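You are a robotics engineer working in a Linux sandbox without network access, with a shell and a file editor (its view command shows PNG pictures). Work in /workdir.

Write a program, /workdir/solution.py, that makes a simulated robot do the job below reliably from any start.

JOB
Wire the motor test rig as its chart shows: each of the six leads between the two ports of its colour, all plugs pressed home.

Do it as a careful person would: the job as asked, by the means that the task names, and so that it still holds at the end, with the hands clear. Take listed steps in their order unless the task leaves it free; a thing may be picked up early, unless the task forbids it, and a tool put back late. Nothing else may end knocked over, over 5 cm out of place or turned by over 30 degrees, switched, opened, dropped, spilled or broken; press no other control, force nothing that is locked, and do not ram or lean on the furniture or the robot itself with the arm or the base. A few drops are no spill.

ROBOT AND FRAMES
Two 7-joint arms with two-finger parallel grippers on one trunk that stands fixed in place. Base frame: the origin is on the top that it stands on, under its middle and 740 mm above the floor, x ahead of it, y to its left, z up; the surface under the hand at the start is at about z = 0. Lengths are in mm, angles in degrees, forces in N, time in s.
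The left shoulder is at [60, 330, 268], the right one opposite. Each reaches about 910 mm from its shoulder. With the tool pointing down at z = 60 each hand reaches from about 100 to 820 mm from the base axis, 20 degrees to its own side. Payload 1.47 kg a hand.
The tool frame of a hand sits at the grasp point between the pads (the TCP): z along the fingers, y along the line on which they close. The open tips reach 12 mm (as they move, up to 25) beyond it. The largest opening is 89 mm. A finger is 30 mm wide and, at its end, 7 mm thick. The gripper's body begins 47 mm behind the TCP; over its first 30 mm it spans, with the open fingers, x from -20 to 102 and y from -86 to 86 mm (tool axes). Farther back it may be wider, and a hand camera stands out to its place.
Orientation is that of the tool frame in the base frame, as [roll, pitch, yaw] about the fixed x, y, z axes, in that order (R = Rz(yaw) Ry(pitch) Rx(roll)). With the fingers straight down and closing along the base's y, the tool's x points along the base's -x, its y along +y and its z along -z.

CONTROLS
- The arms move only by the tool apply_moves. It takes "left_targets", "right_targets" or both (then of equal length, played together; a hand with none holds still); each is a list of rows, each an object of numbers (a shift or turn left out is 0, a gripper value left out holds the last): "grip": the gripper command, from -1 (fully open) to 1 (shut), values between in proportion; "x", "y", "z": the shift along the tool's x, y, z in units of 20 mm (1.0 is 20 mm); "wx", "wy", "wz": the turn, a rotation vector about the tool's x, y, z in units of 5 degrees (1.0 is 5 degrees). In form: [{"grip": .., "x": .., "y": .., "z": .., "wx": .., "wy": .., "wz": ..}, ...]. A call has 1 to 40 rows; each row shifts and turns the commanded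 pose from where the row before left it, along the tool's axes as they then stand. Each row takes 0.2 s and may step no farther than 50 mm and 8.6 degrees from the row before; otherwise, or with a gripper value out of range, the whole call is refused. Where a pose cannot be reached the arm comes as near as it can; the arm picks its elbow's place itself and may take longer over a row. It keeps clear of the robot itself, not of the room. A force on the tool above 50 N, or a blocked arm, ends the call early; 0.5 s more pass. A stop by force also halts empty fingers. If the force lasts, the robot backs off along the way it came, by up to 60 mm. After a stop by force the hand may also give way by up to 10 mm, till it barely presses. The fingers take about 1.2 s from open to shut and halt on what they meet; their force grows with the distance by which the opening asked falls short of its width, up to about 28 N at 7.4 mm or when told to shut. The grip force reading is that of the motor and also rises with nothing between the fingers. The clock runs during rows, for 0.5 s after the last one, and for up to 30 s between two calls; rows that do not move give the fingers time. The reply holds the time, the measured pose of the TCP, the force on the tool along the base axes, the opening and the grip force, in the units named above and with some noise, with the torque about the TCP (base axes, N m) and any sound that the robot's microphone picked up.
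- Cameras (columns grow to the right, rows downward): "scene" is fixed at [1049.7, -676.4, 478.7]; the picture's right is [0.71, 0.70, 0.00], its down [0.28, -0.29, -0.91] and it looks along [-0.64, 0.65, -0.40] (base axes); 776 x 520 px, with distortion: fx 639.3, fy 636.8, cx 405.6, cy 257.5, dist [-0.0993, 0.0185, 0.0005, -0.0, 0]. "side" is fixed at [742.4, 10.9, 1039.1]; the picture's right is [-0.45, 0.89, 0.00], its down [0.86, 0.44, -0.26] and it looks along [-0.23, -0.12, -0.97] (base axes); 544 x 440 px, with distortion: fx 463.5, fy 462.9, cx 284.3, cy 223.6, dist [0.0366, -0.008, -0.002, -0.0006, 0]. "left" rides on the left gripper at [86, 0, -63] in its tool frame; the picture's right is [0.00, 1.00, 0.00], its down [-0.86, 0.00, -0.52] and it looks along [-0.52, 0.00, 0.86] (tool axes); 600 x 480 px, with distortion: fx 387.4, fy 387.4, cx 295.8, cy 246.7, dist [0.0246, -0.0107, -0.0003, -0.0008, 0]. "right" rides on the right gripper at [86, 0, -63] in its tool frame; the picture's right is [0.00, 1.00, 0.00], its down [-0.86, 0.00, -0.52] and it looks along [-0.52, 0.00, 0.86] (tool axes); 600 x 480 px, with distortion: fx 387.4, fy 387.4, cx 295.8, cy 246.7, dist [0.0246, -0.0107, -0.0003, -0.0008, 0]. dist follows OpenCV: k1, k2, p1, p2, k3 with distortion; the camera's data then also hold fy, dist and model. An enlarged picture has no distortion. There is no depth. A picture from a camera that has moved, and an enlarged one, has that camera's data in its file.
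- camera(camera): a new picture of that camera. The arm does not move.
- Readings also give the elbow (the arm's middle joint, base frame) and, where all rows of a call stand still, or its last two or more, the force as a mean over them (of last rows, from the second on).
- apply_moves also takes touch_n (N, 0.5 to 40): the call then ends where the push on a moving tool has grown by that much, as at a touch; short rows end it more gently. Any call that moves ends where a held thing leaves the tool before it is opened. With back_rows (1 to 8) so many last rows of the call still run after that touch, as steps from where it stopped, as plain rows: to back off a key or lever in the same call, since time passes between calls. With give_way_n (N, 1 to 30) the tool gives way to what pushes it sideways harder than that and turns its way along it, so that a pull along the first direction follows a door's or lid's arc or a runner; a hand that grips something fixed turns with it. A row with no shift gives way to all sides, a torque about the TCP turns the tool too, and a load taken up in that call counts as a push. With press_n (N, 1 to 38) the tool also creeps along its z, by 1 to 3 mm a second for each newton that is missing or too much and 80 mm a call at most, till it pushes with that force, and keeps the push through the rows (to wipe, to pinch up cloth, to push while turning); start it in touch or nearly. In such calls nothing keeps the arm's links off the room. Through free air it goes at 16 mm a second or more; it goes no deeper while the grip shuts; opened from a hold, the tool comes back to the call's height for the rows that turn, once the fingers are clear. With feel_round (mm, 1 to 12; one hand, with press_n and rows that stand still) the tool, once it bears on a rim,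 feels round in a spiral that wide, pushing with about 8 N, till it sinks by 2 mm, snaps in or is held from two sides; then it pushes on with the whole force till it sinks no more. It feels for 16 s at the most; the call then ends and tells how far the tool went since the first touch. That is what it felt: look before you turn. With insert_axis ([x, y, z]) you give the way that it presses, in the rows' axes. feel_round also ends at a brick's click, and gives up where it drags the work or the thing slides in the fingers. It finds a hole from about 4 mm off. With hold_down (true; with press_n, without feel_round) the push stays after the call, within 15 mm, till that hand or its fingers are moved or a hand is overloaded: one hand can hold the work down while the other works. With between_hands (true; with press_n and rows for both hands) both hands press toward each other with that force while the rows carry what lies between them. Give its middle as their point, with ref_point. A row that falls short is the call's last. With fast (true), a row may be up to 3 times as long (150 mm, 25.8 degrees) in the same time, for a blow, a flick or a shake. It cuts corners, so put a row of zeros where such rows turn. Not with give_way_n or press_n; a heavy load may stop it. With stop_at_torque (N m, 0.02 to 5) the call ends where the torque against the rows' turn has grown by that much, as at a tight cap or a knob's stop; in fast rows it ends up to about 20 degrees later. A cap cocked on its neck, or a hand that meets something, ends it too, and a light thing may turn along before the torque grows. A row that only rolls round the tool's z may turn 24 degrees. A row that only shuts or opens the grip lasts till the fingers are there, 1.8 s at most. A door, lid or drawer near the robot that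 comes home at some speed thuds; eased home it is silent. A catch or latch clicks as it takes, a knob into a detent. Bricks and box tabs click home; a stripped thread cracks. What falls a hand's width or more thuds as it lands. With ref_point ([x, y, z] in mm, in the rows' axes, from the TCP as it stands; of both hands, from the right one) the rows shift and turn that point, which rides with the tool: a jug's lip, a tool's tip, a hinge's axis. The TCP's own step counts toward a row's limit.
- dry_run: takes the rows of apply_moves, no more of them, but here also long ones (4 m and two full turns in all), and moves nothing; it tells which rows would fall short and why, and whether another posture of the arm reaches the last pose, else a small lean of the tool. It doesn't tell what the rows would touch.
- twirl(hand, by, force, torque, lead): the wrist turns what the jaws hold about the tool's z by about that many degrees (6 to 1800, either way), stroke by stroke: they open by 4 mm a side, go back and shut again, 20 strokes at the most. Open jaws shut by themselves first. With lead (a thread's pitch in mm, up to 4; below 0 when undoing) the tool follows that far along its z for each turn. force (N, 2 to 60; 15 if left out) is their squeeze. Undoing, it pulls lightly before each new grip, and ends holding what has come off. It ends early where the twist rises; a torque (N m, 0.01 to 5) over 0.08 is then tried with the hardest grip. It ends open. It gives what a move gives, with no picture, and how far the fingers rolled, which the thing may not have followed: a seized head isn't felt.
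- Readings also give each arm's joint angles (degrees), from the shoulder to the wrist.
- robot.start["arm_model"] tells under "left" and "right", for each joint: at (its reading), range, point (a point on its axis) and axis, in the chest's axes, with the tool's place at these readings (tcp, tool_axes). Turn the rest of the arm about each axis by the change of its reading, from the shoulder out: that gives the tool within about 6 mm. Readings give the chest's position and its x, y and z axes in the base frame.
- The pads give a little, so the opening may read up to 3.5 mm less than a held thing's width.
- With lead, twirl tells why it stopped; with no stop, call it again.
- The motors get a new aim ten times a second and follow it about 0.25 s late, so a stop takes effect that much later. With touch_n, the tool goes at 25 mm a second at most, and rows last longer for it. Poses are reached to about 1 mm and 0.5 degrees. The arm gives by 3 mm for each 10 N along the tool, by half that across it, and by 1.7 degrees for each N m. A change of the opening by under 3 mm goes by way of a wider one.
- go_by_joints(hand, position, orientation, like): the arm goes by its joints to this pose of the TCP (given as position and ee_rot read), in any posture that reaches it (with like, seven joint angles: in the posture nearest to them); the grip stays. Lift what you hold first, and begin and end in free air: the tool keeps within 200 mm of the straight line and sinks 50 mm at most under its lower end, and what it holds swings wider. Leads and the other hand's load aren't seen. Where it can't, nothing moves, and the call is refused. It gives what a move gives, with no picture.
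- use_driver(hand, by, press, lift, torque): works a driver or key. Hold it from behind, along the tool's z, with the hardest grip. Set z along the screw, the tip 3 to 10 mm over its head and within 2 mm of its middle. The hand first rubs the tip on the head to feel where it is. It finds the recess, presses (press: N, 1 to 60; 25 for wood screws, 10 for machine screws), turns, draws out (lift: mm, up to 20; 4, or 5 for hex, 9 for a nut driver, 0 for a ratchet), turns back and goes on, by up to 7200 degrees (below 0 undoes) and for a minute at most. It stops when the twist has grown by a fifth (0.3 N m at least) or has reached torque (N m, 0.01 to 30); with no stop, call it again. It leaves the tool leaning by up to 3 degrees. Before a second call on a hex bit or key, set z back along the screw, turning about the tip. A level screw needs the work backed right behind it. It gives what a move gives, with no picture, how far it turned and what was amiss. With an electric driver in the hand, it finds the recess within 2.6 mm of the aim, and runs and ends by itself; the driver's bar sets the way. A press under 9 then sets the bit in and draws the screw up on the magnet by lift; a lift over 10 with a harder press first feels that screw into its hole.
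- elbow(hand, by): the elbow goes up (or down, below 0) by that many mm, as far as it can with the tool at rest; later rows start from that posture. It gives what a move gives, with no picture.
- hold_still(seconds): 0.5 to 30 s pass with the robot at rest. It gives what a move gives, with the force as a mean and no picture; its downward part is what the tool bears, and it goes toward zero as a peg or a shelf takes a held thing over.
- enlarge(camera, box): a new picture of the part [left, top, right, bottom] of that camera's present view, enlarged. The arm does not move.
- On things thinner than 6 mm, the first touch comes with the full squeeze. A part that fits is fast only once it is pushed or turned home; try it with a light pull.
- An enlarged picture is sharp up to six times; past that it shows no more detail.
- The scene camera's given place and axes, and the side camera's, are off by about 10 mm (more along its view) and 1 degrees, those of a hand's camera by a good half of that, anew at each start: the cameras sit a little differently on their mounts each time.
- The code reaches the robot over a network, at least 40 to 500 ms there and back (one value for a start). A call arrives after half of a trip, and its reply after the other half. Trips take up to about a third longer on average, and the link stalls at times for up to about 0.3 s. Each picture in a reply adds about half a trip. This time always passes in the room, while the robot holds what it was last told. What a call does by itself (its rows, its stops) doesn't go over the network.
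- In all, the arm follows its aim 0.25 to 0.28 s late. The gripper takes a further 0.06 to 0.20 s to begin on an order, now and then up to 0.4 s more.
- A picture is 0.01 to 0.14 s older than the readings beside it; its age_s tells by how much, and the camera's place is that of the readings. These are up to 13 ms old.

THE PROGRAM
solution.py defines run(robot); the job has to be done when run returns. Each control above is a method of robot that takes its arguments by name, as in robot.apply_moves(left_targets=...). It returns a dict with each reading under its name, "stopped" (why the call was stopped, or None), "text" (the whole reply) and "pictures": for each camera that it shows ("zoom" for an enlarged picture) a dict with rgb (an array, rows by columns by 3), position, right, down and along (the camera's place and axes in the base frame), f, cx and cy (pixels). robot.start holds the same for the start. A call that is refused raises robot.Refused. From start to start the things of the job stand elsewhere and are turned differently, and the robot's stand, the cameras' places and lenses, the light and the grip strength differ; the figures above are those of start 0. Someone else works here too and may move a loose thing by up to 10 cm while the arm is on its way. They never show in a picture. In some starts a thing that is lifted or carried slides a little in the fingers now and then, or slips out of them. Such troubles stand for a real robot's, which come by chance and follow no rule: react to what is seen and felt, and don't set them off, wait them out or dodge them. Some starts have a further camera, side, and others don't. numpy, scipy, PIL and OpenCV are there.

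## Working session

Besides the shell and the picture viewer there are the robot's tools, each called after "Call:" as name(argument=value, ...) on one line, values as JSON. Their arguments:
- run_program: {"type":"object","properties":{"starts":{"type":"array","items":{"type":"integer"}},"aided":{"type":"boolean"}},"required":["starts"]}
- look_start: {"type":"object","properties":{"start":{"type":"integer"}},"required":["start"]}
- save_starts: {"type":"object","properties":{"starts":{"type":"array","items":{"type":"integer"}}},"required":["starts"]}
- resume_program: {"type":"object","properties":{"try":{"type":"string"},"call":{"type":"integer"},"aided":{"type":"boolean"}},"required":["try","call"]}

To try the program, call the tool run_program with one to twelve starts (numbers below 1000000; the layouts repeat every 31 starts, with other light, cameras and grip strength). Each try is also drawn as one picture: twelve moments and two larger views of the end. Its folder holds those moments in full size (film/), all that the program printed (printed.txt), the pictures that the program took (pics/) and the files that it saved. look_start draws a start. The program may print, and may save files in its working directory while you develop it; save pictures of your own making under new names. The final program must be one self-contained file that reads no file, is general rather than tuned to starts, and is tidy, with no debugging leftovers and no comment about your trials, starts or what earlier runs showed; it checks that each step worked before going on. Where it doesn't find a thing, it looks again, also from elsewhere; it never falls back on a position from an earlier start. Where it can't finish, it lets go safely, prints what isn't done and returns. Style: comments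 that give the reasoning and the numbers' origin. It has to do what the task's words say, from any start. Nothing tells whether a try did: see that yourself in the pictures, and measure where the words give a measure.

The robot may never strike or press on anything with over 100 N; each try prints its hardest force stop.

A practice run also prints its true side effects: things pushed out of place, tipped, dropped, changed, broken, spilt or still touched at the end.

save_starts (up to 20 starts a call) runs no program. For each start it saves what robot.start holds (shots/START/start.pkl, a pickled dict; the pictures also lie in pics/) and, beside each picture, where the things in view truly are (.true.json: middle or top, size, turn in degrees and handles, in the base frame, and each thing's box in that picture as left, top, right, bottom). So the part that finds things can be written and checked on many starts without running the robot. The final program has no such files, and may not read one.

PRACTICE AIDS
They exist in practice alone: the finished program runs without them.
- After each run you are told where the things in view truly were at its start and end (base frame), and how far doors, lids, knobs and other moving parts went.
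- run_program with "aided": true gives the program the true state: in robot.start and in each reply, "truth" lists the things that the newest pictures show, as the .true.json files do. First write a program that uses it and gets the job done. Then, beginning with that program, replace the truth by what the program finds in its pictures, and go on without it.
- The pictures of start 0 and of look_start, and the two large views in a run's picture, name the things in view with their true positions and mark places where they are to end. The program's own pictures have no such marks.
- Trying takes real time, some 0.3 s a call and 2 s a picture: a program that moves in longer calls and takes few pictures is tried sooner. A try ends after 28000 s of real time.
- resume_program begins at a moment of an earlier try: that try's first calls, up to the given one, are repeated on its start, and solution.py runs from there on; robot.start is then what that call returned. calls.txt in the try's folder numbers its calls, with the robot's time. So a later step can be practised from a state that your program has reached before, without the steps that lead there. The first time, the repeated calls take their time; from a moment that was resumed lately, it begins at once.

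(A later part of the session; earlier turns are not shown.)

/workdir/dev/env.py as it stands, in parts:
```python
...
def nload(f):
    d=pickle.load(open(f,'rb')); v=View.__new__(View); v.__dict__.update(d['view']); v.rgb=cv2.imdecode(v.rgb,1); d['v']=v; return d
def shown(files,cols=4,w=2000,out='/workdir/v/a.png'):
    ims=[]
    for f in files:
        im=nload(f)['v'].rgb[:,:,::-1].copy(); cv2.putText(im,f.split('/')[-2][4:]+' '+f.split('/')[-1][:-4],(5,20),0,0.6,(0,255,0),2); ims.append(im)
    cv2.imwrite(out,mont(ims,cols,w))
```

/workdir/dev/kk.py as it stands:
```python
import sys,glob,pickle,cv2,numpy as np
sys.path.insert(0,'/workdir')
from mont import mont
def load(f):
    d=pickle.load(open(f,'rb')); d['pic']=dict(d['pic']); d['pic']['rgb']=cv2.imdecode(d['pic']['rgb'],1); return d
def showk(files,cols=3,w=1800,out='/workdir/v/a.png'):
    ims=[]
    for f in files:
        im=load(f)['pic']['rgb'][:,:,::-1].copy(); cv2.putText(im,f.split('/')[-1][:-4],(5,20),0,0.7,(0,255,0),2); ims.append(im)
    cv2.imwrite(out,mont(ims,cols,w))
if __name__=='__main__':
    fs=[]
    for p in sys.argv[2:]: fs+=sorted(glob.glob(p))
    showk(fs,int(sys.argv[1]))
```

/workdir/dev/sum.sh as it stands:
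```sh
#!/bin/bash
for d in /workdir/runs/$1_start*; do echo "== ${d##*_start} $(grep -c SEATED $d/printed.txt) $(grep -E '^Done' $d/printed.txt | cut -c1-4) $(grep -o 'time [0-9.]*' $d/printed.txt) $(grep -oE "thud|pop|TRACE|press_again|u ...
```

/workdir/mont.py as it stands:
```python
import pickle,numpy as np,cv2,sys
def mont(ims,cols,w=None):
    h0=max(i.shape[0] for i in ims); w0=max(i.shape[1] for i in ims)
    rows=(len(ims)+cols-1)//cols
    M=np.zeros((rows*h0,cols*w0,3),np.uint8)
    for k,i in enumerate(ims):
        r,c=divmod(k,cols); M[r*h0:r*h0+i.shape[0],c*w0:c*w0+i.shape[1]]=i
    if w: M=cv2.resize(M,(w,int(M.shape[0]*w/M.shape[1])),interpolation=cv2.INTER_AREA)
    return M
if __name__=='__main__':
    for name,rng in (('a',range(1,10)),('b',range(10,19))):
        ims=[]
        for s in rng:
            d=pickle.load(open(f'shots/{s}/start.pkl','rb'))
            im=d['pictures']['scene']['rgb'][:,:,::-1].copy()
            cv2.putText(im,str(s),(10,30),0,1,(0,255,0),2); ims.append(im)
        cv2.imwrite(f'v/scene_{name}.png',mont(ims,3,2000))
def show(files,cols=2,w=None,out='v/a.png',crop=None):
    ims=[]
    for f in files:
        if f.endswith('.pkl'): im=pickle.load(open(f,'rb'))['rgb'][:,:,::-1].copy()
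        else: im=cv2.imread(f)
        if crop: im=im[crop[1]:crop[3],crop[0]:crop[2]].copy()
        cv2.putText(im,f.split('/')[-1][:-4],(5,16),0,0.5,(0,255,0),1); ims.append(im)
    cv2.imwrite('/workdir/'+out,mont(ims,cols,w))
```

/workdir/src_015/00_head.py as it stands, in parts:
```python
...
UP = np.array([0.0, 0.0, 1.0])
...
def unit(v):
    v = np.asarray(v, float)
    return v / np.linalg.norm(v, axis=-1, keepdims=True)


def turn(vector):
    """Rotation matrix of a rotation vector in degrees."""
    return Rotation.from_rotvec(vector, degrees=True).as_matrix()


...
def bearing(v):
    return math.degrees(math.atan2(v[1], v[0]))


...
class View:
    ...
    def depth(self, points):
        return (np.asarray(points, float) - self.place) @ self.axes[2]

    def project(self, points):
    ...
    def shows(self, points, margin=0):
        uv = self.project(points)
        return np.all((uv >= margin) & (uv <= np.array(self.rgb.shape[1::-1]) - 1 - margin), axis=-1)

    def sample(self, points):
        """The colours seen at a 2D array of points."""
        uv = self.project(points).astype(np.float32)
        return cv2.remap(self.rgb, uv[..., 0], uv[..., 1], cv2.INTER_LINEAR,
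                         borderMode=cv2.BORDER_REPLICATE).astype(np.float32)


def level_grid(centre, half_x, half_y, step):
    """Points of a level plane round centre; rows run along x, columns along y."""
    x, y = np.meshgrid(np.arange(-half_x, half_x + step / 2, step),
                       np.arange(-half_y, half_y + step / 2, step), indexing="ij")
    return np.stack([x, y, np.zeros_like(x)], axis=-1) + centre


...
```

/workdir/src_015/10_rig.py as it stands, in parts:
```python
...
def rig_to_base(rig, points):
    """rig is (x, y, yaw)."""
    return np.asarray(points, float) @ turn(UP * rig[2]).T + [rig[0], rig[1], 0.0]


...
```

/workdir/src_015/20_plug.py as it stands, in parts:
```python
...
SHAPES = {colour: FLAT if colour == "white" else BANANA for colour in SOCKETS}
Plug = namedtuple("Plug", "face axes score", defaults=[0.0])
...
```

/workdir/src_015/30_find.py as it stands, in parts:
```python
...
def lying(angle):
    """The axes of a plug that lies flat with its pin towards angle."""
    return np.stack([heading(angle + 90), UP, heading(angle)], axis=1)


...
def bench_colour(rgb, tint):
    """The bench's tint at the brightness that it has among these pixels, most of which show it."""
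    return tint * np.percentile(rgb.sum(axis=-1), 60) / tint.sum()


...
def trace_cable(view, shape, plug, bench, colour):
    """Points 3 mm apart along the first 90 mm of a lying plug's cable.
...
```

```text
......................................................................
......................................................................
......................................................................

start 50: the program ran to its end; ended at 940 s after 530 calls; force stops 0; side effects: none; picture: runs/017_start50/film.png
truly, at the start (base frame, mm): red lead middle [411.0, -316.0, 3.0]; red plug middle [521.0, -303.0, 6.0], turned -83.0 degrees; red plug middle [302.0, -330.0, 6.0], turned 97.0 degrees; black lead middle [415.0, -398.0, 3.0]; black plug middle [525.0, -391.0, 6.0], turned -86.0 degrees; black plug middle [305.0, -405.0, 6.0], turned 94.0 degrees; blue lead middle [346.0, 231.0, 6.0]; blue plug middle [451.0, 193.0, 6.0], turned -109.0 degrees; blue plug middle [242.0, 263.0, 6.0], turned 71.0 degrees; yellow lead middle [434.0, 291.0, 3.0]; yellow plug middle [544.0, 298.0, 6.0], turned -86.0 degrees; yellow plug middle [324.0, 284.0, 6.0], turned 94.0 degrees; orange lead middle [412.0, 238.0, 3.0]; orange plug middle [522.0, 233.0, 6.0], turned -92.0 degrees; orange plug middle [301.0, 242.0, 6.0], turned 88.0 degrees; sensor lead middle [345.0, -373.0, 3.0]
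truly, at the end (base frame, mm): red lead middle [471.0, -108.0, 83.0]; red plug middle [463.0, -137.0, 45.0], turned -167.0 degrees; red plug middle [450.0, -89.0, 42.0], turned 16.0 degrees; black lead middle [493.0, -117.0, 103.0]; black plug middle [493.0, -137.0, 45.0], turned -162.0 degrees; black plug middle [482.0, -89.0, 42.0], turned 14.0 degrees; blue lead middle [443.0, 25.0, 100.0]; blue plug middle [436.0, 57.0, 40.0], turned 12.0 degrees; blue plug middle [448.0, -21.0, 42.0], turned 163.0 degrees; yellow lead middle [485.0, 35.0, 89.0]; yellow plug middle [464.0, 57.0, 40.0], turned 63.0 degrees; yellow plug middle [478.0, -21.0, 42.0], turned 144.0 degrees; orange lead middle [506.0, 37.0, 74.0]; orange plug middle [492.0, 57.0, 40.0], turned 16.0 degrees; orange plug middle [508.0, -21.0, 42.0], turned 165.0 degrees; sensor lead middle [498.0, -6.0, 87.0]
..............
......................................................................
......................................................................
......................................................................
......................................................................
......................................................................
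......................................................................
......................................................................
......................................................................
......................................................................
......................................................................
......................................................................
......................................................................
......................................................................
......................................................................
......................................................................
......................................................................
......................................................................
......................................................................
......................................................................
......................................................................
......................................................................
......................................................................
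......................................................................
......................................................................
......................................................................
......................................................................
......................................................................
......................................................................
......................................................................
......................................................................
......................................................................
......................................................................
......................................................................
......................................................................
......................................................................

start 52: the program ran to its end; ended at 731 s after 477 calls; force stops 0; side effects: none; picture: runs/017_start52/film.png
truly, at the start (base frame, mm): red lead middle [339.0, -327.0, 3.0]; red plug middle [450.0, -313.0, 6.0], turned -81.0 degrees; red plug middle [232.0, -349.0, 6.0], turned 99.0 degrees; black lead middle [420.0, -398.0, 3.0]; black plug middle [530.0, -402.0, 6.0], turned -92.0 degrees; black plug middle [309.0, -395.0, 6.0], turned 88.0 degrees; blue lead middle [389.0, 195.0, 3.0]; blue plug middle [500.0, 207.0, 6.0], turned -84.0 degrees; blue plug middle [280.0, 185.0, 6.0], turned 96.0 degrees; yellow lead middle [347.0, 304.0, 3.0]; yellow plug middle [457.0, 295.0, 6.0], turned -95.0 degrees; yellow plug middle [236.0, 312.0, 6.0], turned 85.0 degrees; orange lead middle [440.0, 280.0, 3.0]; orange plug middle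 [550.0, 290.0, 6.0], turned -85.0 degrees; orange plug middle [330.0, 269.0, 6.0], turned 95.0 degrees; sensor lead middle [457.0, -343.0, 3.0]
truly, at the end (base frame, mm): red lead middle [470.0, -106.0, 81.0]; red plug middle [463.0, -137.0, 45.0], turned -171.0 degrees; red plug middle [450.0, -89.0, 42.0], turned 14.0 degrees; black lead middle [494.0, -116.0, 102.0]; black plug middle [493.0, -137.0, 45.0], turned -141.0 degrees; black plug middle [482.0, -89.0, 42.0], turned 21.0 degrees; blue lead middle [446.0, 26.0, 99.0]; blue plug middle [436.0, 57.0, 40.0], turned 9.0 degrees; blue plug middle [448.0, -21.0, 42.0], turned 165.0 degrees; yellow lead middle [475.0, 26.0, 99.0]; yellow plug middle [464.0, 57.0, 40.0], turned 13.0 degrees; yellow plug middle [478.0, -21.0, 42.0], turned 164.0 degrees; orange lead middle [507.0, 37.0, 74.0]; orange plug middle [492.0, 57.0, 40.0], turned 14.0 degrees; orange plug middle [508.0, -21.0, 42.0], turned 165.0 degrees; sensor lead middle [498.0, -5.0, 86.0]
..............
......................................................................
......................................................................
......................................................................
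......................................................................
......................................................................
......................................................................
......................................................................
......................................................................
......................................................................
......................................................................
......................................................................
......................................................................
......................................................................
......................................................................
......................................................................
......................................................................
......................................................................
......................................................................
......................................................................
......................................................................
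......................................................................
......................................................................
......................................................................
......................................................................
......................................................................
......................................................................
......................................................................
......................................................................
......................................................................
......................................................................
......................................................................
......................................................................
......................................................................
......................................................................
......................................................................

start 53: the program ran to its end; ended at 711 s after 472 calls; force stops 0; side effects: none; picture: runs/017_start53/film.png
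truly, at the start (base frame, mm): red lead middle [362.0, -342.0, 9.0]; red plug middle [470.0, -316.0, 6.0], turned -77.0 degrees; red plug middle [255.0, -368.0, 6.0], turned 103.0 degrees; black lead middle [418.0, -403.0, 3.0]; black plug middle [528.0, -403.0, 6.0], turned -90.0 degrees; black plug middle [307.0, -403.0, 6.0], turned 90.0 degrees; blue lead middle [382.0, 212.0, 3.0]; blue plug middle [493.0, 217.0, 6.0], turned -87.0 degrees; blue plug middle [272.0, 208.0, 6.0], turned 93.0 degrees; yellow lead middle [372.0, 286.0, 3.0]; yellow plug middle [482.0, 279.0, 6.0], turned -93.0 degrees; yellow plug middle [261.0, 293.0, 6.0], turned 87.0 degrees; orange lead middle [451.0, 237.0, 3.0]; orange plug middle [561.0, 242.0, 6.0], turned -87.0 degrees; orange plug middle [341.0, 232.0, 6.0], turned 93.0 degrees; sensor lead middle [418.0, -346.0, 3.0]
truly, at the end (base frame, mm): red lead middle [461.0, -104.0, 93.0]; red plug middle [463.0, -137.0, 45.0], turned -177.0 degrees; red plug middle [450.0, -89.0, 42.0], turned 15.0 degrees; black lead middle [493.0, -117.0, 103.0]; black plug middle [493.0, -137.0, 45.0], turned -169.0 degrees; black plug middle [482.0, -89.0, 42.0], turned 15.0 degrees; blue lead middle [447.0, 26.0, 98.0]; blue plug middle [436.0, 57.0, 40.0], turned 13.0 degrees; blue plug middle [448.0, -21.0, 42.0], turned 164.0 degrees; yellow lead middle [475.0, 26.0, 99.0]; yellow plug middle [464.0, 57.0, 40.0], turned 14.0 degrees; yellow plug middle [478.0, -21.0, 42.0], turned 164.0 degrees; orange lead middle [508.0, 38.0, 73.0]; orange plug middle [492.0, 57.0, 40.0], turned 14.0 degrees; orange plug middle [508.0, -21.0, 42.0], turned 165.0 degrees; sensor lead middle [498.0, -6.0, 86.0]
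..............
......................................................................
......................................................................
......................................................................
......................................................................
......................................................................
......................................................................
......................................................................
......................................................................
......................................................................
......................................................................
......................................................................
......................................................................
......................................................................
......................................................................
......................................................................
......................................................................
......................................................................
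......................................................................
......................................................................
......................................................................
......................................................................
......................................................................
......................................................................
......................................................................
......................................................................
......................................................................
......................................................................
......................................................................
......................................................................
......................................................................
......................................................................
......................................................................
......................................................................
......................................................................
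......................................................................

start 57: the program ran to its end; ended at 746 s after 477 calls; force stops 0; side effects: none; picture: runs/017_start57/film.png
truly, at the start (base frame, mm): red lead middle [353.0, -247.0, 3.0]; red plug middle [464.0, -243.0, 6.0], turned -88.0 degrees; red plug middle [243.0, -251.0, 6.0], turned 92.0 degrees; black lead middle [319.0, -344.0, 3.0]; black plug middle [429.0, -347.0, 6.0], turned -92.0 degrees; black plug middle [209.0, -341.0, 6.0], turned 88.0 degrees; blue lead middle [383.0, 259.0, 3.0]; blue plug middle [493.0, 251.0, 6.0], turned -94.0 degrees; blue plug middle [273.0, 268.0, 6.0], turned 86.0 degrees; yellow lead middle [311.0, 344.0, 3.0]; yellow plug middle [421.0, 334.0, 6.0], turned -95.0 degrees; yellow plug middle [201.0, 353.0, 6.0], turned 85.0 degrees; orange lead middle [403.0, 299.0, 3.0]; orange plug middle [513.0, 286.0, 6.0], turned -97.0 degrees; orange plug middle [293.0, 312.0, 6.0], turned 83.0 degrees; sensor lead middle [261.0, -307.0, 3.0]
truly, at the end (base frame, mm): red lead middle [420.0, -57.0, 82.0]; red plug middle [413.0, -87.0, 45.0], turned -147.0 degrees; red plug middle [400.0, -39.0, 42.0], turned 22.0 degrees; black lead middle [444.0, -65.0, 103.0]; black plug middle [443.0, -87.0, 45.0], turned -170.0 degrees; black plug middle [432.0, -39.0, 42.0], turned 15.0 degrees; blue lead middle [398.0, 75.0, 99.0]; blue plug middle [386.0, 107.0, 40.0], turned 13.0 degrees; blue plug middle [398.0, 29.0, 42.0], turned 164.0 degrees; yellow lead middle [424.0, 76.0, 99.0]; yellow plug middle [414.0, 107.0, 40.0], turned 9.0 degrees; yellow plug middle [428.0, 29.0, 42.0], turned 164.0 degrees; orange lead middle [457.0, 86.0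, 73.0]; orange plug middle [442.0, 107.0, 40.0], turned 13.0 degrees; orange plug middle [458.0, 29.0, 42.0], turned 164.0 degrees; sensor lead middle [449.0, 45.0, 86.0]
..............
......................................................................
......................................................................
......................................................................
......................................................................
......................................................................
......................................................................
......................................................................
......................................................................
......................................................................
......................................................................
......................................................................
......................................................................
......................................................................
......................................................................
......................................................................
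......................................................................
......................................................................
......................................................................
......................................................................
......................................................................
......................................................................
......................................................................
......................................................................
......................................................................
......................................................................
......................................................................
......................................................................
......................................................................
......................................................................
......................................................................
......................................................................
......................................................................
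......................................................................
......................................................................
......................................................................
```

```bash
cd /workdir && bash dev/sum.sh 017
```

```text
== 41 12 Done time 708.7 
== 42 12 Done time 771.1 
== 43 12 Done time 688.3  1 thud 
== 44 12 Done time 745.7 
== 45 10  time 1616.4 
      5 blue lead: the fingers did not close on the plug
      1 blue lead: the way down to the lead is barred
      1 white lead: the hanging plug was not seen
      5 blue lead: the fingers did not close on the plug
      1 blue lead: the way down to the lead is barred
      5 blue lead: the fingers did not close on the plug
      1 blue lead: the way down to the lead is barred
== 47 12 Done time 714.9 
      1 white lead: the hanging plug was not seen
== 48 12 Done time 1198.7 
      4 red lead: the fingers did not close on the plug
      4 blue lead: the fingers did not close on the plug
      1 white lead: the fingers did not close on the plug
== 49 12 Done time 695.8 
== 50 13 Done time 939.1  1 grip_standing 1 pop 1 unplug 
      2 yellow lead: the plug does not sit right in the fingers
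== 52 12 Done time 730.4 
      1 black lead: the plug is not where it seemed to be
== 53 12 Done time 711.2 
== 57 12 Done time 745.7 
      1 white lead: the hanging plug was not seen
```

```bash
cd /workdir && grep -v '^\.\.\.' runs/017_start45/printed.txt | awk '/pick blue/{c++} c>=1&&c<=7' | cut -c1-200 | head -70; head -3 runs/017_start45/printed.txt
```

```text
>> 90 135.7 pick blue elb 507 559
   93 spot left blue [477.  245.8   6. ] 140 [6] -> [leftP([521.8 173.3  10.2] pin[ 0.96 -0.18 -0.2 ] w76 s0.87)] 
   96 look_down_on blue leftP([521.8 173.3  10.2] pin[ 0.96 -0.18 -0.2 ] w76 s0.87) -> P([521.2 172.3   5.7] pin[ 0.99 -0.14 -0.03] w82 s0.88) 
   97 tug blue left P([521.2 172.3   5.7] pin[ 0.99 -0.14 -0.03] w82 s0.88) -> False 
   # 101 155.7 apply_moves None stopped in row 8 (left hand): the force on the tool changed by as much as w
   # 106 161.7 apply_moves None stopped in row 3 (left hand): the force on the tool changed by as much as w
   # 111 168.3 apply_moves None stopped in row 5 (left hand): the force on the tool changed by as much as w
   112 straddle left 0 -> None (array([517.5, 198.7,   4.2]), 19.1)
   113 close_on left  -> False 0.0
blue lead: the fingers did not close on the plug
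>> 116 176.6 pick blue elb 559 560
   119 spot left blue [477.  245.8   6. ] 140 [6] -> [leftP([522.  172.    5.1] pin[ 0.99 -0.14 -0.01] w82 s0.89)] 
   122 look_down_on blue leftP([522.  172.    5.1] pin[ 0.99 -0.14 -0.01] w82 s0.89) -> P([522.1 172.7   4.7] pin[ 0.99 -0.14 -0.03] w82 s0.74) 
   123 tug blue left P([522.1 172.7   4.7] pin[ 0.99 -0.14 -0.03] w82 s0.74) -> False 
   # 126 195.5 apply_moves None stopped in row 8 (left hand): the force on the tool changed by as much as w
   # 131 201.5 apply_moves None stopped in row 3 (left hand): the force on the tool changed by as much as w
   # 136 207.9 apply_moves None stopped in row 5 (left hand): the force on the tool changed by as much as w
   137 straddle left 0 -> None (array([507.8, 200.4,   5.4]), 18.4)
   138 close_on left  -> False 0.0
blue lead: the fingers did not close on the plug
>> 141 216.5 pick blue elb 562 559
   144 spot left blue [477.  245.8   6. ] 140 [6] -> [leftP([521.7 173.3  12.8] pin[ 0.98 -0.15 -0.13] w78 s0.86)] 
   147 look_down_on blue leftP([521.7 173.3  12.8] pin[ 0.98 -0.15 -0.13] w78 s0.86) -> P([521.4 172.2   4.6] pin[ 0.99 -0.15 -0.04] w82 s0.89) 
   # 150 232.7 apply_moves None stopped in row 8 (left hand): the force on the tool changed by as much as w
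   # 155 238.8 apply_moves None stopped in row 3 (left hand): the force on the tool changed by as much as w
   # 160 245.2 apply_moves None stopped in row 5 (left hand): the force on the tool changed by as much as w
   161 straddle left 0 -> None (array([523.9, 198.4,   4.3]), 19.0)
   162 close_on left  -> False 0.1
blue lead: the fingers did not close on the plug
>> 165 253.5 pick blue elb 557 560
   168 spot left blue [477.  245.8   6. ] 140 [6] -> [leftP([521.5 174.3  10.2] pin[ 0.99 -0.14 -0.05] w81 s0.88)] 
   169 spot right blue [ 478.5 -354.2    6. ] 140 [6] -> [] 
   171 spot left blue [287.  245.3   6. ] 120 [6] -> [leftP([288.1 205.    6.1] pin[-0.99  0.14  0.01] w-98 s0.91)] 
   172 spot right blue [ 288.5 -354.7    6. ] 120 [6] -> [] 
   174 spot right blue [ 458.1 -192.2    6. ] 140 [6, 16, 42, 60] -> [] 
   177 spot left blue [457.4  87.8   6. ] 140 [6, 16, 42, 60] -> [leftP([520.7 172.2   7. ] pin[ 0.99 -0.1  -0.14] w87 s0.85)] 
   180 spot right blue [457.8 -47.2   6. ] 140 [6, 16, 42, 60] -> [] 
   182 spot right blue [ 458.9 -522.2    6. ] 140 [6, 16, 42, 60] -> [] 
   188 spot left blue [456.6 427.8   6. ] 140 [6, 16, 42, 60] -> [leftP([330.2 547.3  17.9] pin[-0.38 -0.92 -0.13] w-22 s0.65)] 
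   191 look_down_on blue leftP([330.2 547.3  17.9] pin[-0.38 -0.92 -0.13] w-22 s0.65) -> P([343.1 541.3  35.1] pin[-0.38 -0.92 -0.13] w-19 s0.58) 
   # 194 307.4 apply_moves None stopped in row 9 (left hand): the force on the tool changed by as much as w
   195 straddle left 30.41011475376522 -> None (array([346.3, 549.2,  37.2]), 19.4)
   196 close_on left  -> False 0.0
blue lead: the fingers did not close on the plug
>> 199 315.4 pick blue elb 558 560
   202 spot left blue [477.  245.8   6. ] 140 [6] -> [leftP([521.4 173.3   5.8] pin[ 0.99 -0.13  0.  ] w83 s0.88)] 
   203 spot right blue [ 478.5 -354.2    6. ] 140 [6] -> [] 
   205 spot left blue [287.  245.3   6. ] 120 [6] -> [leftP([287.7 204.8   5.1] pin[-0.99  0.14  0.02] w-98 s0.91)] 
   206 spot right blue [ 288.5 -354.7    6. ] 120 [6] -> [] 
   208 spot right blue [ 458.1 -192.2    6. ] 140 [6, 16, 42, 60] -> [] 
   211 spot left blue [457.4  87.8   6. ] 140 [6, 16, 42, 60] -> [leftP([520.6 173.    3.8] pin[ 0.99 -0.12 -0.09] w86 s0.88)] 
   213 spot right blue [457.8 -47.2   6. ] 140 [6, 16, 42, 60] -> [] 
   215 spot right blue [ 458.9 -522.2    6. ] 140 [6, 16, 42, 60] -> [] 
   221 spot left blue [456.6 427.8   6. ] 140 [6, 16, 42, 60] -> [] 
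   224 look_down_on blue leftP([521.4 173.3   5.8] pin[ 0.99 -0.13  0.  ] w83 s0.88) -> P([521.3 173.3   5.7] pin[ 0.99 -0.13 -0.01] w82 s0.89) 
   225 tug blue left P([521.3 173.3   5.7] pin[ 0.99 -0.13 -0.01] w82 s0.89) -> False 
   # 229 370.3 apply_moves None stopped in row 8 (left hand): the force on the tool changed by as much as w
   # 234 376.2 apply_moves None stopped in row 3 (left hand): the force on the tool changed by as much as w
   # 239 382.6 apply_moves None stopped in row 5 (left hand): the force on the tool changed by as much as w
   240 straddle left 0 -> None (array([512.5, 200.6,   5.3]), 19.0)
   241 close_on left  -> False 0.1
blue lead: the fingers did not close on the plug
>> 244 390.9 pick blue elb 558 560
   247 spot left blue [477.  245.8   6. ] 140 [6] -> [leftP([521.5 174.2  11.6] pin[ 0.98 -0.14 -0.15] w78 s0.87)] 
   248 spot right blue [ 478.5 -354.2    6. ] 140 [6] -> [] 
   250 spot left blue [287.  245.3   6. ] 120 [6] -> [leftP([286.8 205.3   4.7] pin[-0.99  0.14  0.01] w-98 s0.91)] 
   251 spot right blue [ 288.5 -354.7    6. ] 120 [6] -> [] 
   257 spot right blue [ 458.1 -192.2    6. ] 140 [6, 16, 42, 60] -> [] 
   260 spot left blue [457.4  87.8   6. ] 140 [6, 16, 42, 60] -> [leftP([520.2 172.8   5.3] pin[ 0.99 -0.12 -0.05] w84 s0.85)] 
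   262 spot right blue [457.8 -47.2   6. ] 140 [6, 16, 42, 60] -> [] 
RIG [447.7  -22.26   0.14] {'left': array([-0.96, -3.78,  5.19,  0.71, -0.08,  0.16,  0.31]), 'right': array([ 8.96, -2.98, -6.27,  0.23,  0.21,  0.33,  1.35])}
>> 14 23.2 pick red elb 516 526
   19 spot right red [ 478.5 -354.2    6. ] 140 [6] -> [rightP([ 526.5 -327.8    3. ] pin[ 0.97 -0.19 -0.12] w79 s0.87)] 
```

```bash
cd /workdir && head -62 runs/017_start48/printed.txt | cut -c1-200
```

```text
RIG [448.85 -20.84  -0.19] {'left': array([-1.02, -3.44,  9.67, -0.19,  0.56,  0.14,  0.07]), 'right': array([ 5.95,  0.66, -1.17,  0.66, -0.17, -0.22,  2.31])}
>> 14 23.5 pick red elb 517 522
   19 spot right red [ 477.7 -352.9    6. ] 140 [6] -> [rightP([ 494.5 -290.7    1.5] pin[ 0.99  0.14 -0.07] w99 s0.88)] 
   22 look_down_on red rightP([ 494.5 -290.7    1.5] pin[ 0.99  0.14 -0.07] w99 s0.88) -> P([ 496.2 -290.7    4.3] pin[ 0.99  0.13 -0.07] w98 s0.89) 
   # 29 48.2 apply_moves None stopped in row 11 (right hand): the force on the tool changed by as much as
   tug grip 2.7 [ 455.8 -298.8   29.9] 7
   tug grip 13.5 [ 464.9 -333.6   32.1] 7
   36 tug red right P([ 496.2 -290.7    4.3] pin[ 0.99  0.13 -0.07] w98 s0.89) -> True 
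>> 36 59.2 pick red elb 559 549
   39 spot right red [ 477.7 -352.9    6. ] 140 [6] -> [rightP([ 504.3 -325.8    2.7] pin[ 0.98  0.15 -0.14] w99 s0.87)] 
   42 look_down_on red rightP([ 504.3 -325.8    2.7] pin[ 0.98  0.15 -0.14] w99 s0.87) -> P([ 506.3 -325.5    3.7] pin[ 0.98  0.15 -0.13] w98 s0.84) 
   # 47 77.6 apply_moves None stopped in row 8 (right hand): the force on the tool changed by as much as 
   # 52 83.3 apply_moves None stopped in row 2 (right hand): the force on the tool changed by as much as 
   # 57 89.9 apply_moves None stopped in row 5 (right hand): the force on the tool changed by as much as 
   58 straddle right 0 -> None (array([ 493.8, -301.4,    4.4]), 19.3)
   59 close_on right  -> False 0.1
red lead: the fingers did not close on the plug
>> 62 98.0 pick red elb 562 567
   65 spot right red [ 477.7 -352.9    6. ] 140 [6] -> [rightP([ 505.3 -326.2    2.5] pin[ 0.99  0.1  -0.06] w97 s0.88)] 
   68 look_down_on red rightP([ 505.3 -326.2    2.5] pin[ 0.99  0.1  -0.06] w97 s0.88) -> P([ 506.6 -326.2    4.2] pin[ 0.99  0.11 -0.08] w96 s0.88) 
   # 73 117.1 apply_moves None stopped in row 8 (right hand): the force on the tool changed by as much as 
   # 77 121.9 apply_moves None stopped in row 5 (right hand): the force on the tool changed by as much as 
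   # 78 123.1 apply_moves None stopped in row 3 (right hand): the force on the tool changed by as much as 
   # 83 129.3 apply_moves None stopped in row 5 (right hand): the force on the tool changed by as much as 
   84 straddle right 0 -> None (array([ 486.1, -305.1,    5.2]), 19.0)
   85 close_on right  -> False 0.0
red lead: the fingers did not close on the plug
>> 88 137.6 pick red elb 559 565
   91 spot right red [ 477.7 -352.9    6. ] 140 [6] -> [rightP([ 505.7 -325.5    2.6] pin[ 0.99  0.09 -0.09] w95 s0.89)] 
   94 look_down_on red rightP([ 505.7 -325.5    2.6] pin[ 0.99  0.09 -0.09] w95 s0.89) -> P([ 507.5 -325.4    3.9] pin[ 0.99  0.09 -0.11] w96 s0.86) 
   # 100 156.9 apply_moves None stopped in row 11 (right hand): the force on the tool changed by as much as
   tug grip 3.0 [ 465.9 -329.    29.6] 1
   tug grip 13.5 [ 475.6 -363.8   32.6] 1
   107 tug red right P([ 507.5 -325.4    3.9] pin[ 0.99  0.09 -0.11] w96 s0.86) -> True 
>> 107 167.6 pick red elb 559 547
   110 spot right red [ 477.7 -352.9    6. ] 140 [6] -> [rightP([ 516.1 -362.     3.7] pin[ 1.    0.01 -0.03] w90 s0.89)] 
   113 look_down_on red rightP([ 516.1 -362.     3.7] pin[ 1.    0.01 -0.03] w90 s0.89) -> P([ 518.1 -362.3    4.2] pin[ 1.    0.01 -0.08] w90 s0.85) 
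   # 117 185.8 apply_moves None stopped in row 8 (right hand): the force on the tool changed by as much as 
   # 122 191.6 apply_moves None stopped in row 3 (right hand): the force on the tool changed by as much as 
   # 127 197.6 apply_moves None stopped in row 4 (right hand): the force on the tool changed by as much as 
   128 straddle right 0 -> None (array([ 508.8, -387.5,    8.6]), 18.7)
   129 close_on right  -> False 0.0
red lead: the fingers did not close on the plug
>> 132 206.4 pick red elb 558 564
   135 spot right red [ 477.7 -352.9    6. ] 140 [6] -> [rightP([ 517.1 -361.5    3.8] pin[ 1.   -0.02 -0.01] w89 s0.90)] 
   138 look_down_on red rightP([ 517.1 -361.5    3.8] pin[ 1.   -0.02 -0.01] w89 s0.90) -> P([ 518.9 -361.7    4.5] pin[ 1.   -0.02 -0.05] w89 s0.86) 
   # 141 223.4 apply_moves None stopped in row 8 (right hand): the force on the tool changed by as much as 
   # 146 229.3 apply_moves None stopped in row 3 (right hand): the force on the tool changed by as much as 
   # 151 235.2 apply_moves None stopped in row 4 (right hand): the force on the tool changed by as much as 
   152 straddle right 0 -> None (array([ 499.5, -360.7,   10.7]), 19.4)
   153 close_on right  -> False 0.0
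red lead: the fingers did not close on the plug
>> 156 243.5 put_down red elb 561 564
>> 157 245.2 pick blue elb 561 564
   160 spot left blue [479.7 247.1   6. ] 140 [6] -> [leftP([558.6 176.6   8.6] pin[ 0.99 -0.09 -0.08] w83 s0.89)] 
   163 look_down_on blue leftP([558.6 176.6   8.6] pin[ 0.99 -0.09 -0.08] w83 s0.89) -> P([558.5 176.    5.4] pin[ 1.   -0.08 -0.01] w86 s0.89) 
   164 tug blue left P([558.5 176.    5.4] pin[ 1.   -0.08 -0.01] w86 s0.89) -> False 
   # 166 259.9 apply_moves None stopped in row 8 (left hand): the force on the tool changed by as much as w
   # 171 265.7 apply_moves None stopped in row 3 (left hand): the force on the tool changed by as much as w
   # 176 272.1 apply_moves None stopped in row 5 (left hand): the force on the tool changed by as much as w
   177 straddle left 0 -> None (array([551.4, 201.8,   5.1]), 18.8)
   178 close_on left  -> False 0.0
```

```bash
cd /workdir && ls runs/017_start45/*tug* runs/017_start48/*tug* | head -20; python -c "
exec(open('dev/env.py').read())
shown(['runs/017_start45/k0097_tug_left.pkl','runs/017_start48/k0164_tug_left.pkl']+[glob.glob('runs/017_start48/k%04d*'%n)[0] for n in (42,113,138,109)],3,1800)
"
```

```text
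runs/017_start45/k0097_tug_left.pkl
runs/017_start45/k0123_tug_left.pkl
runs/017_start45/k0225_tug_left.pkl
runs/017_start45/k0600_tug_left.pkl
runs/017_start45/k0625_tug_left.pkl
runs/017_start45/k0737_tug_left.pkl
runs/017_start45/k0807_tug_left.pkl
runs/017_start45/k0834_tug_left.pkl
runs/017_start45/k0944_tug_left.pkl
runs/017_start48/k0023_tug_right.pkl
runs/017_start48/k0095_tug_right.pkl
runs/017_start48/k0164_tug_left.pkl
runs/017_start48/k0188_tug_left.pkl
runs/017_start48/k0258_tug_left.pkl
```

View /workdir/v/a.png

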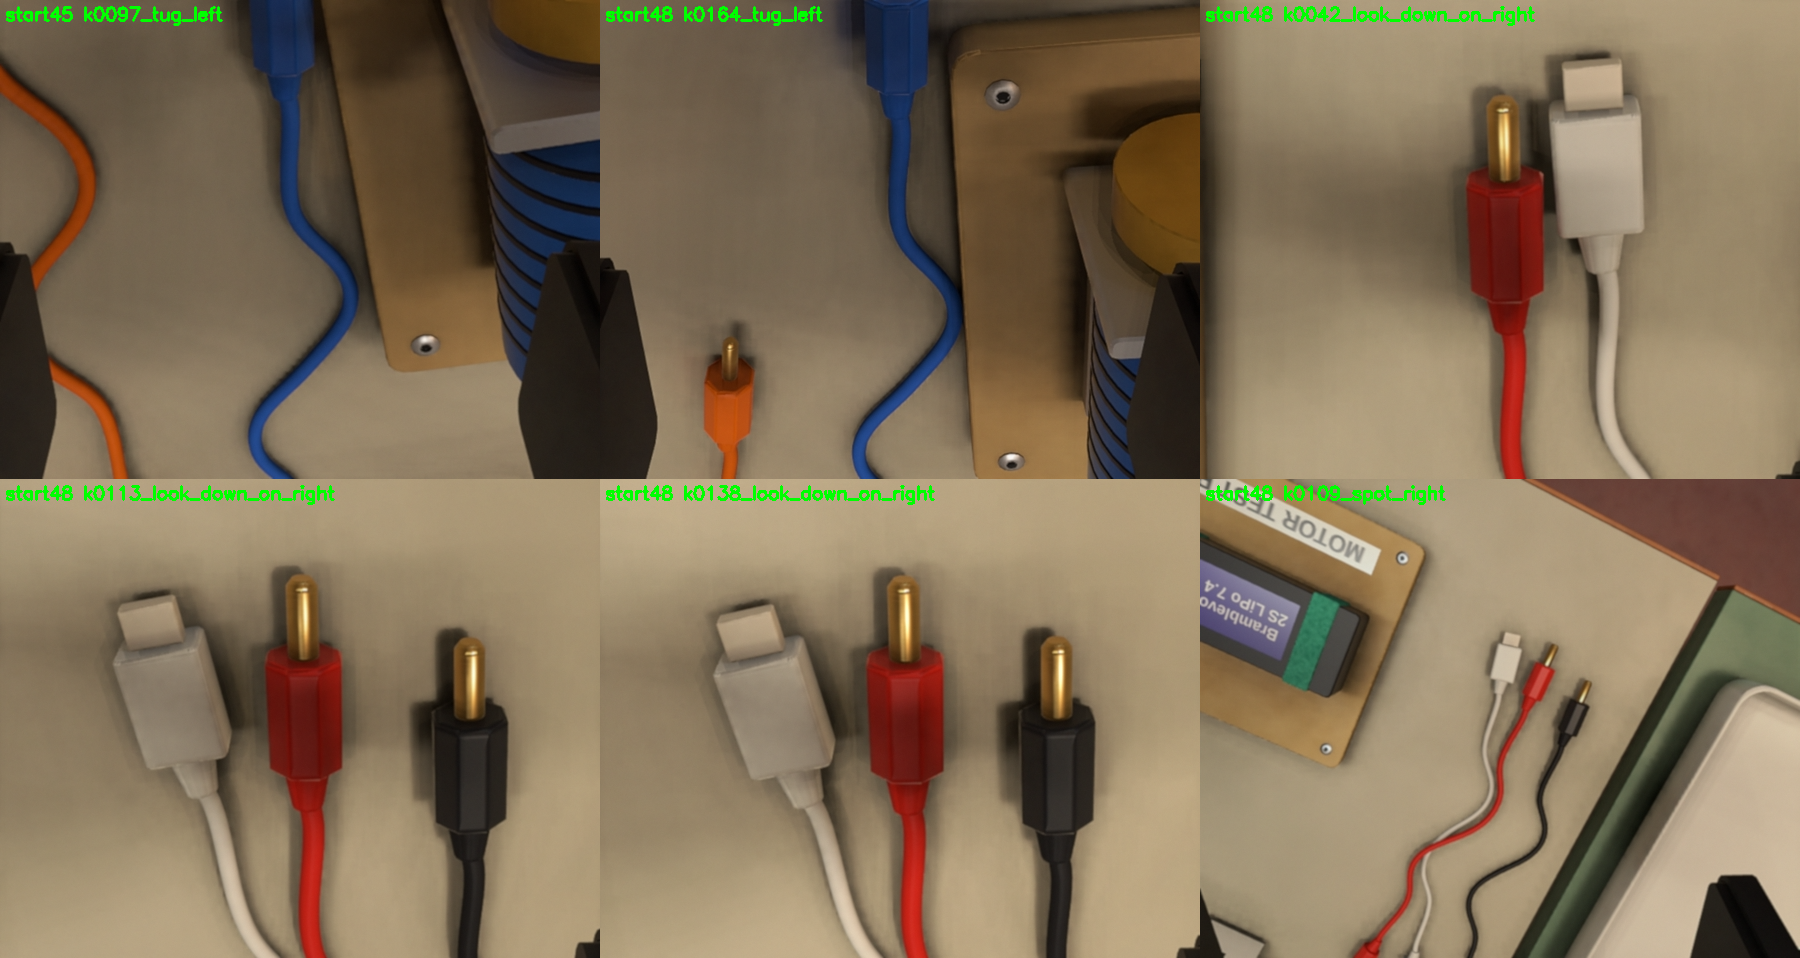

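```bash
cd /workdir && cat > dev/t_tug.py <<'EOF'
exec(open('dev/env.py').read())
import re
ims=[]
for run,n,col in [('017_start45',97,'blue'),('017_start48',164,'blue'),('017_start48',258,'blue'),('017_start48',23,'red'),('015_start87',None,None)][:4]:
    f=glob.glob(f'runs/{run}/k{n:04d}*')[0]; d=nload(f); v=d['v']
    t=open(f'runs/{run}/printed.txt').read()
    m=[x for x in re.findall(r'(\d+) look_down_on (\w+) .*-> P\(\[(.*?)\] pin\[(.*?)\]',t) if int(x[0])==n-1][0]
    face=np.array(m[2].split(),float); pin=unit(np.array(m[3].split(),float))
    plug=Plug(face,lying(bearing(pin)))
    rig=pickle.load(open(f'runs/{run}/rig.pkl','rb'))[0]
    tint=np.median(v.rgb.reshape(-1,3),axis=0)
    c=trace_cable(v,SHAPES[col],plug,bench_colour(v.rgb,tint),col)
    im=v.rgb[:,:,::-1].copy()
    for u,w in v.project(c): cv2.circle(im,(int(u),int(w)),3,(0,255,0),-1)
    for u,w in v.project(rig_to_base(rig,[[x,y,10] for x in range(-38,98,5) for y in (188,-256)])): cv2.circle(im,(int(u),int(w)),2,(255,0,255),-1)
    ims.append(im); print(run,((c-[rig[0],rig[1],0])@turn(UP*rig[2]))[::2,:2].round().tolist())
cv2.imwrite('v/a.png',mont(ims,4,2000))
EOF
python dev/t_tug.py
```

```text
017_start45 [[46.0, 198.0], [40.0, 199.0], [34.0, 200.0], [29.0, 201.0], [23.0, 202.0], [17.0, 203.0], [11.0, 202.0], [5.0, 200.0], [-0.0, 197.0], [-6.0, 195.0], [-12.0, 194.0], [-18.0, 194.0], [-23.0, 196.0], [-29.0, 199.0], [-34.0, 202.0], [-38.0, 206.0]]
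017_start48 [[81.0, 199.0], [75.0, 200.0], [69.0, 200.0], [63.0, 201.0], [57.0, 202.0], [51.0, 203.0], [45.0, 201.0], [40.0, 199.0], [35.0, 196.0], [29.0, 193.0], [24.0, 192.0], [18.0, 191.0], [12.0, 192.0], [6.0, 194.0], [1.0, 197.0], [-4.0, 201.0]]
017_start48 [[82.0, 199.0], [76.0, 199.0], [70.0, 200.0], [64.0, 201.0], [58.0, 202.0], [52.0, 202.0], [46.0, 201.0], [40.0, 199.0], [35.0, 196.0], [30.0, 193.0], [24.0, 192.0], [18.0, 191.0], [12.0, 192.0], [7.0, 195.0], [2.0, 198.0], [-4.0, 201.0]]
017_start48 [[20.0, -273.0], [15.0, -275.0], [9.0, -276.0], [3.0, -276.0], [-3.0, -277.0], [-9.0, -278.0], [-15.0, -280.0], [-20.0, -283.0], [-24.0, -287.0], [-29.0, -290.0], [-35.0, -292.0], [-41.0, -293.0], [-47.0, -293.0], [-53.0, -291.0], [-59.0, -290.0], [-64.0, -287.0]]
```

View /workdir/v/a.png

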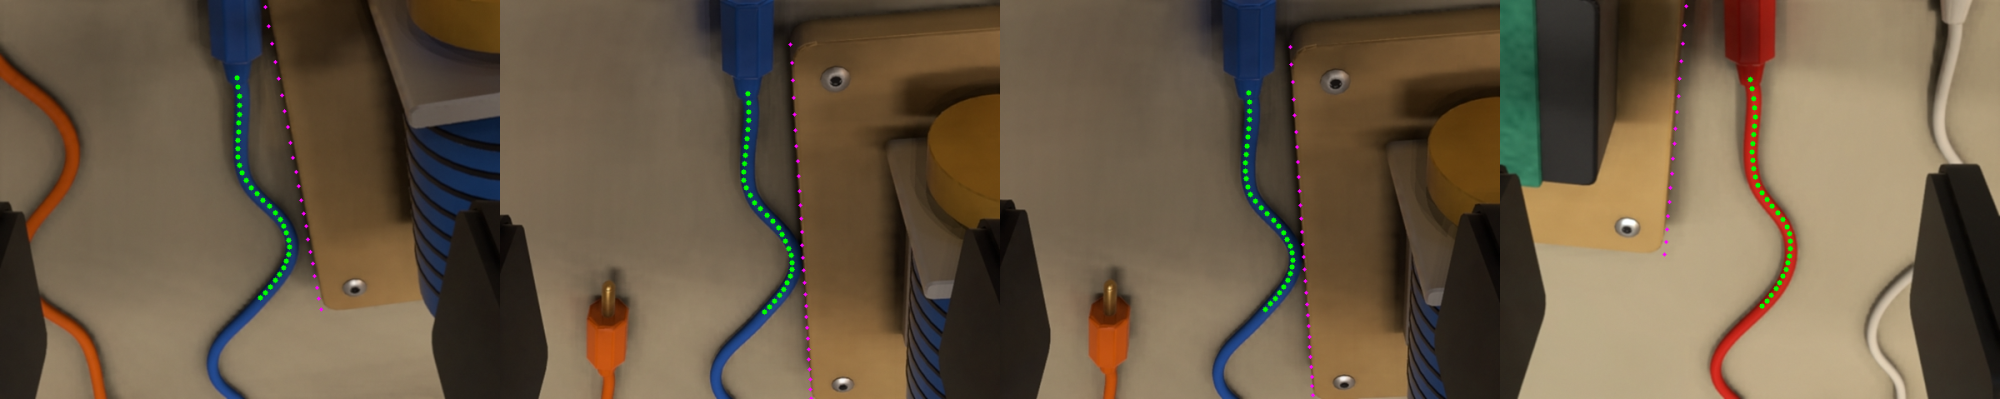

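```bash
cd /workdir && cat > dev/t_top.py <<'EOF'
exec(open('dev/env.py').read())
ims=[]
for run in ['017_start48','017_start45','017_start41','015_start71','017_start44','015_start86']:
    rig=pickle.load(open(f'runs/{run}/rig.pkl','rb'))[0]
    fs=sorted(glob.glob(f'runs/{run}/k00[12]*_raw_*'))[-2:]
    g=rig_to_base(rig,level_grid(np.array([0,-32,0]),260,620,2.0))
    im=np.zeros(g.shape,np.uint8)
    for f in fs:
        v=nload(f)['v']; m=v.shows(g)&(v.depth(g)>0); im[m]=v.sample(g)[m]
    im=im[:,:,::-1].copy()
    for x in (-100,0,100,200): cv2.line(im,(0,(x+260)//2),(10,(x+260)//2),(0,255,0))
    for y in range(-500,501,100): cv2.line(im,((y+620)//2,250),((y+620)//2,260),(0,255,0))
    cv2.putText(im,run,(20,20),0,.5,(0,255,0)); ims.append(im)
cv2.imwrite('v/a.png',mont(ims,3,1900))
EOF
python dev/t_top.py
```

```text
(no output)
```

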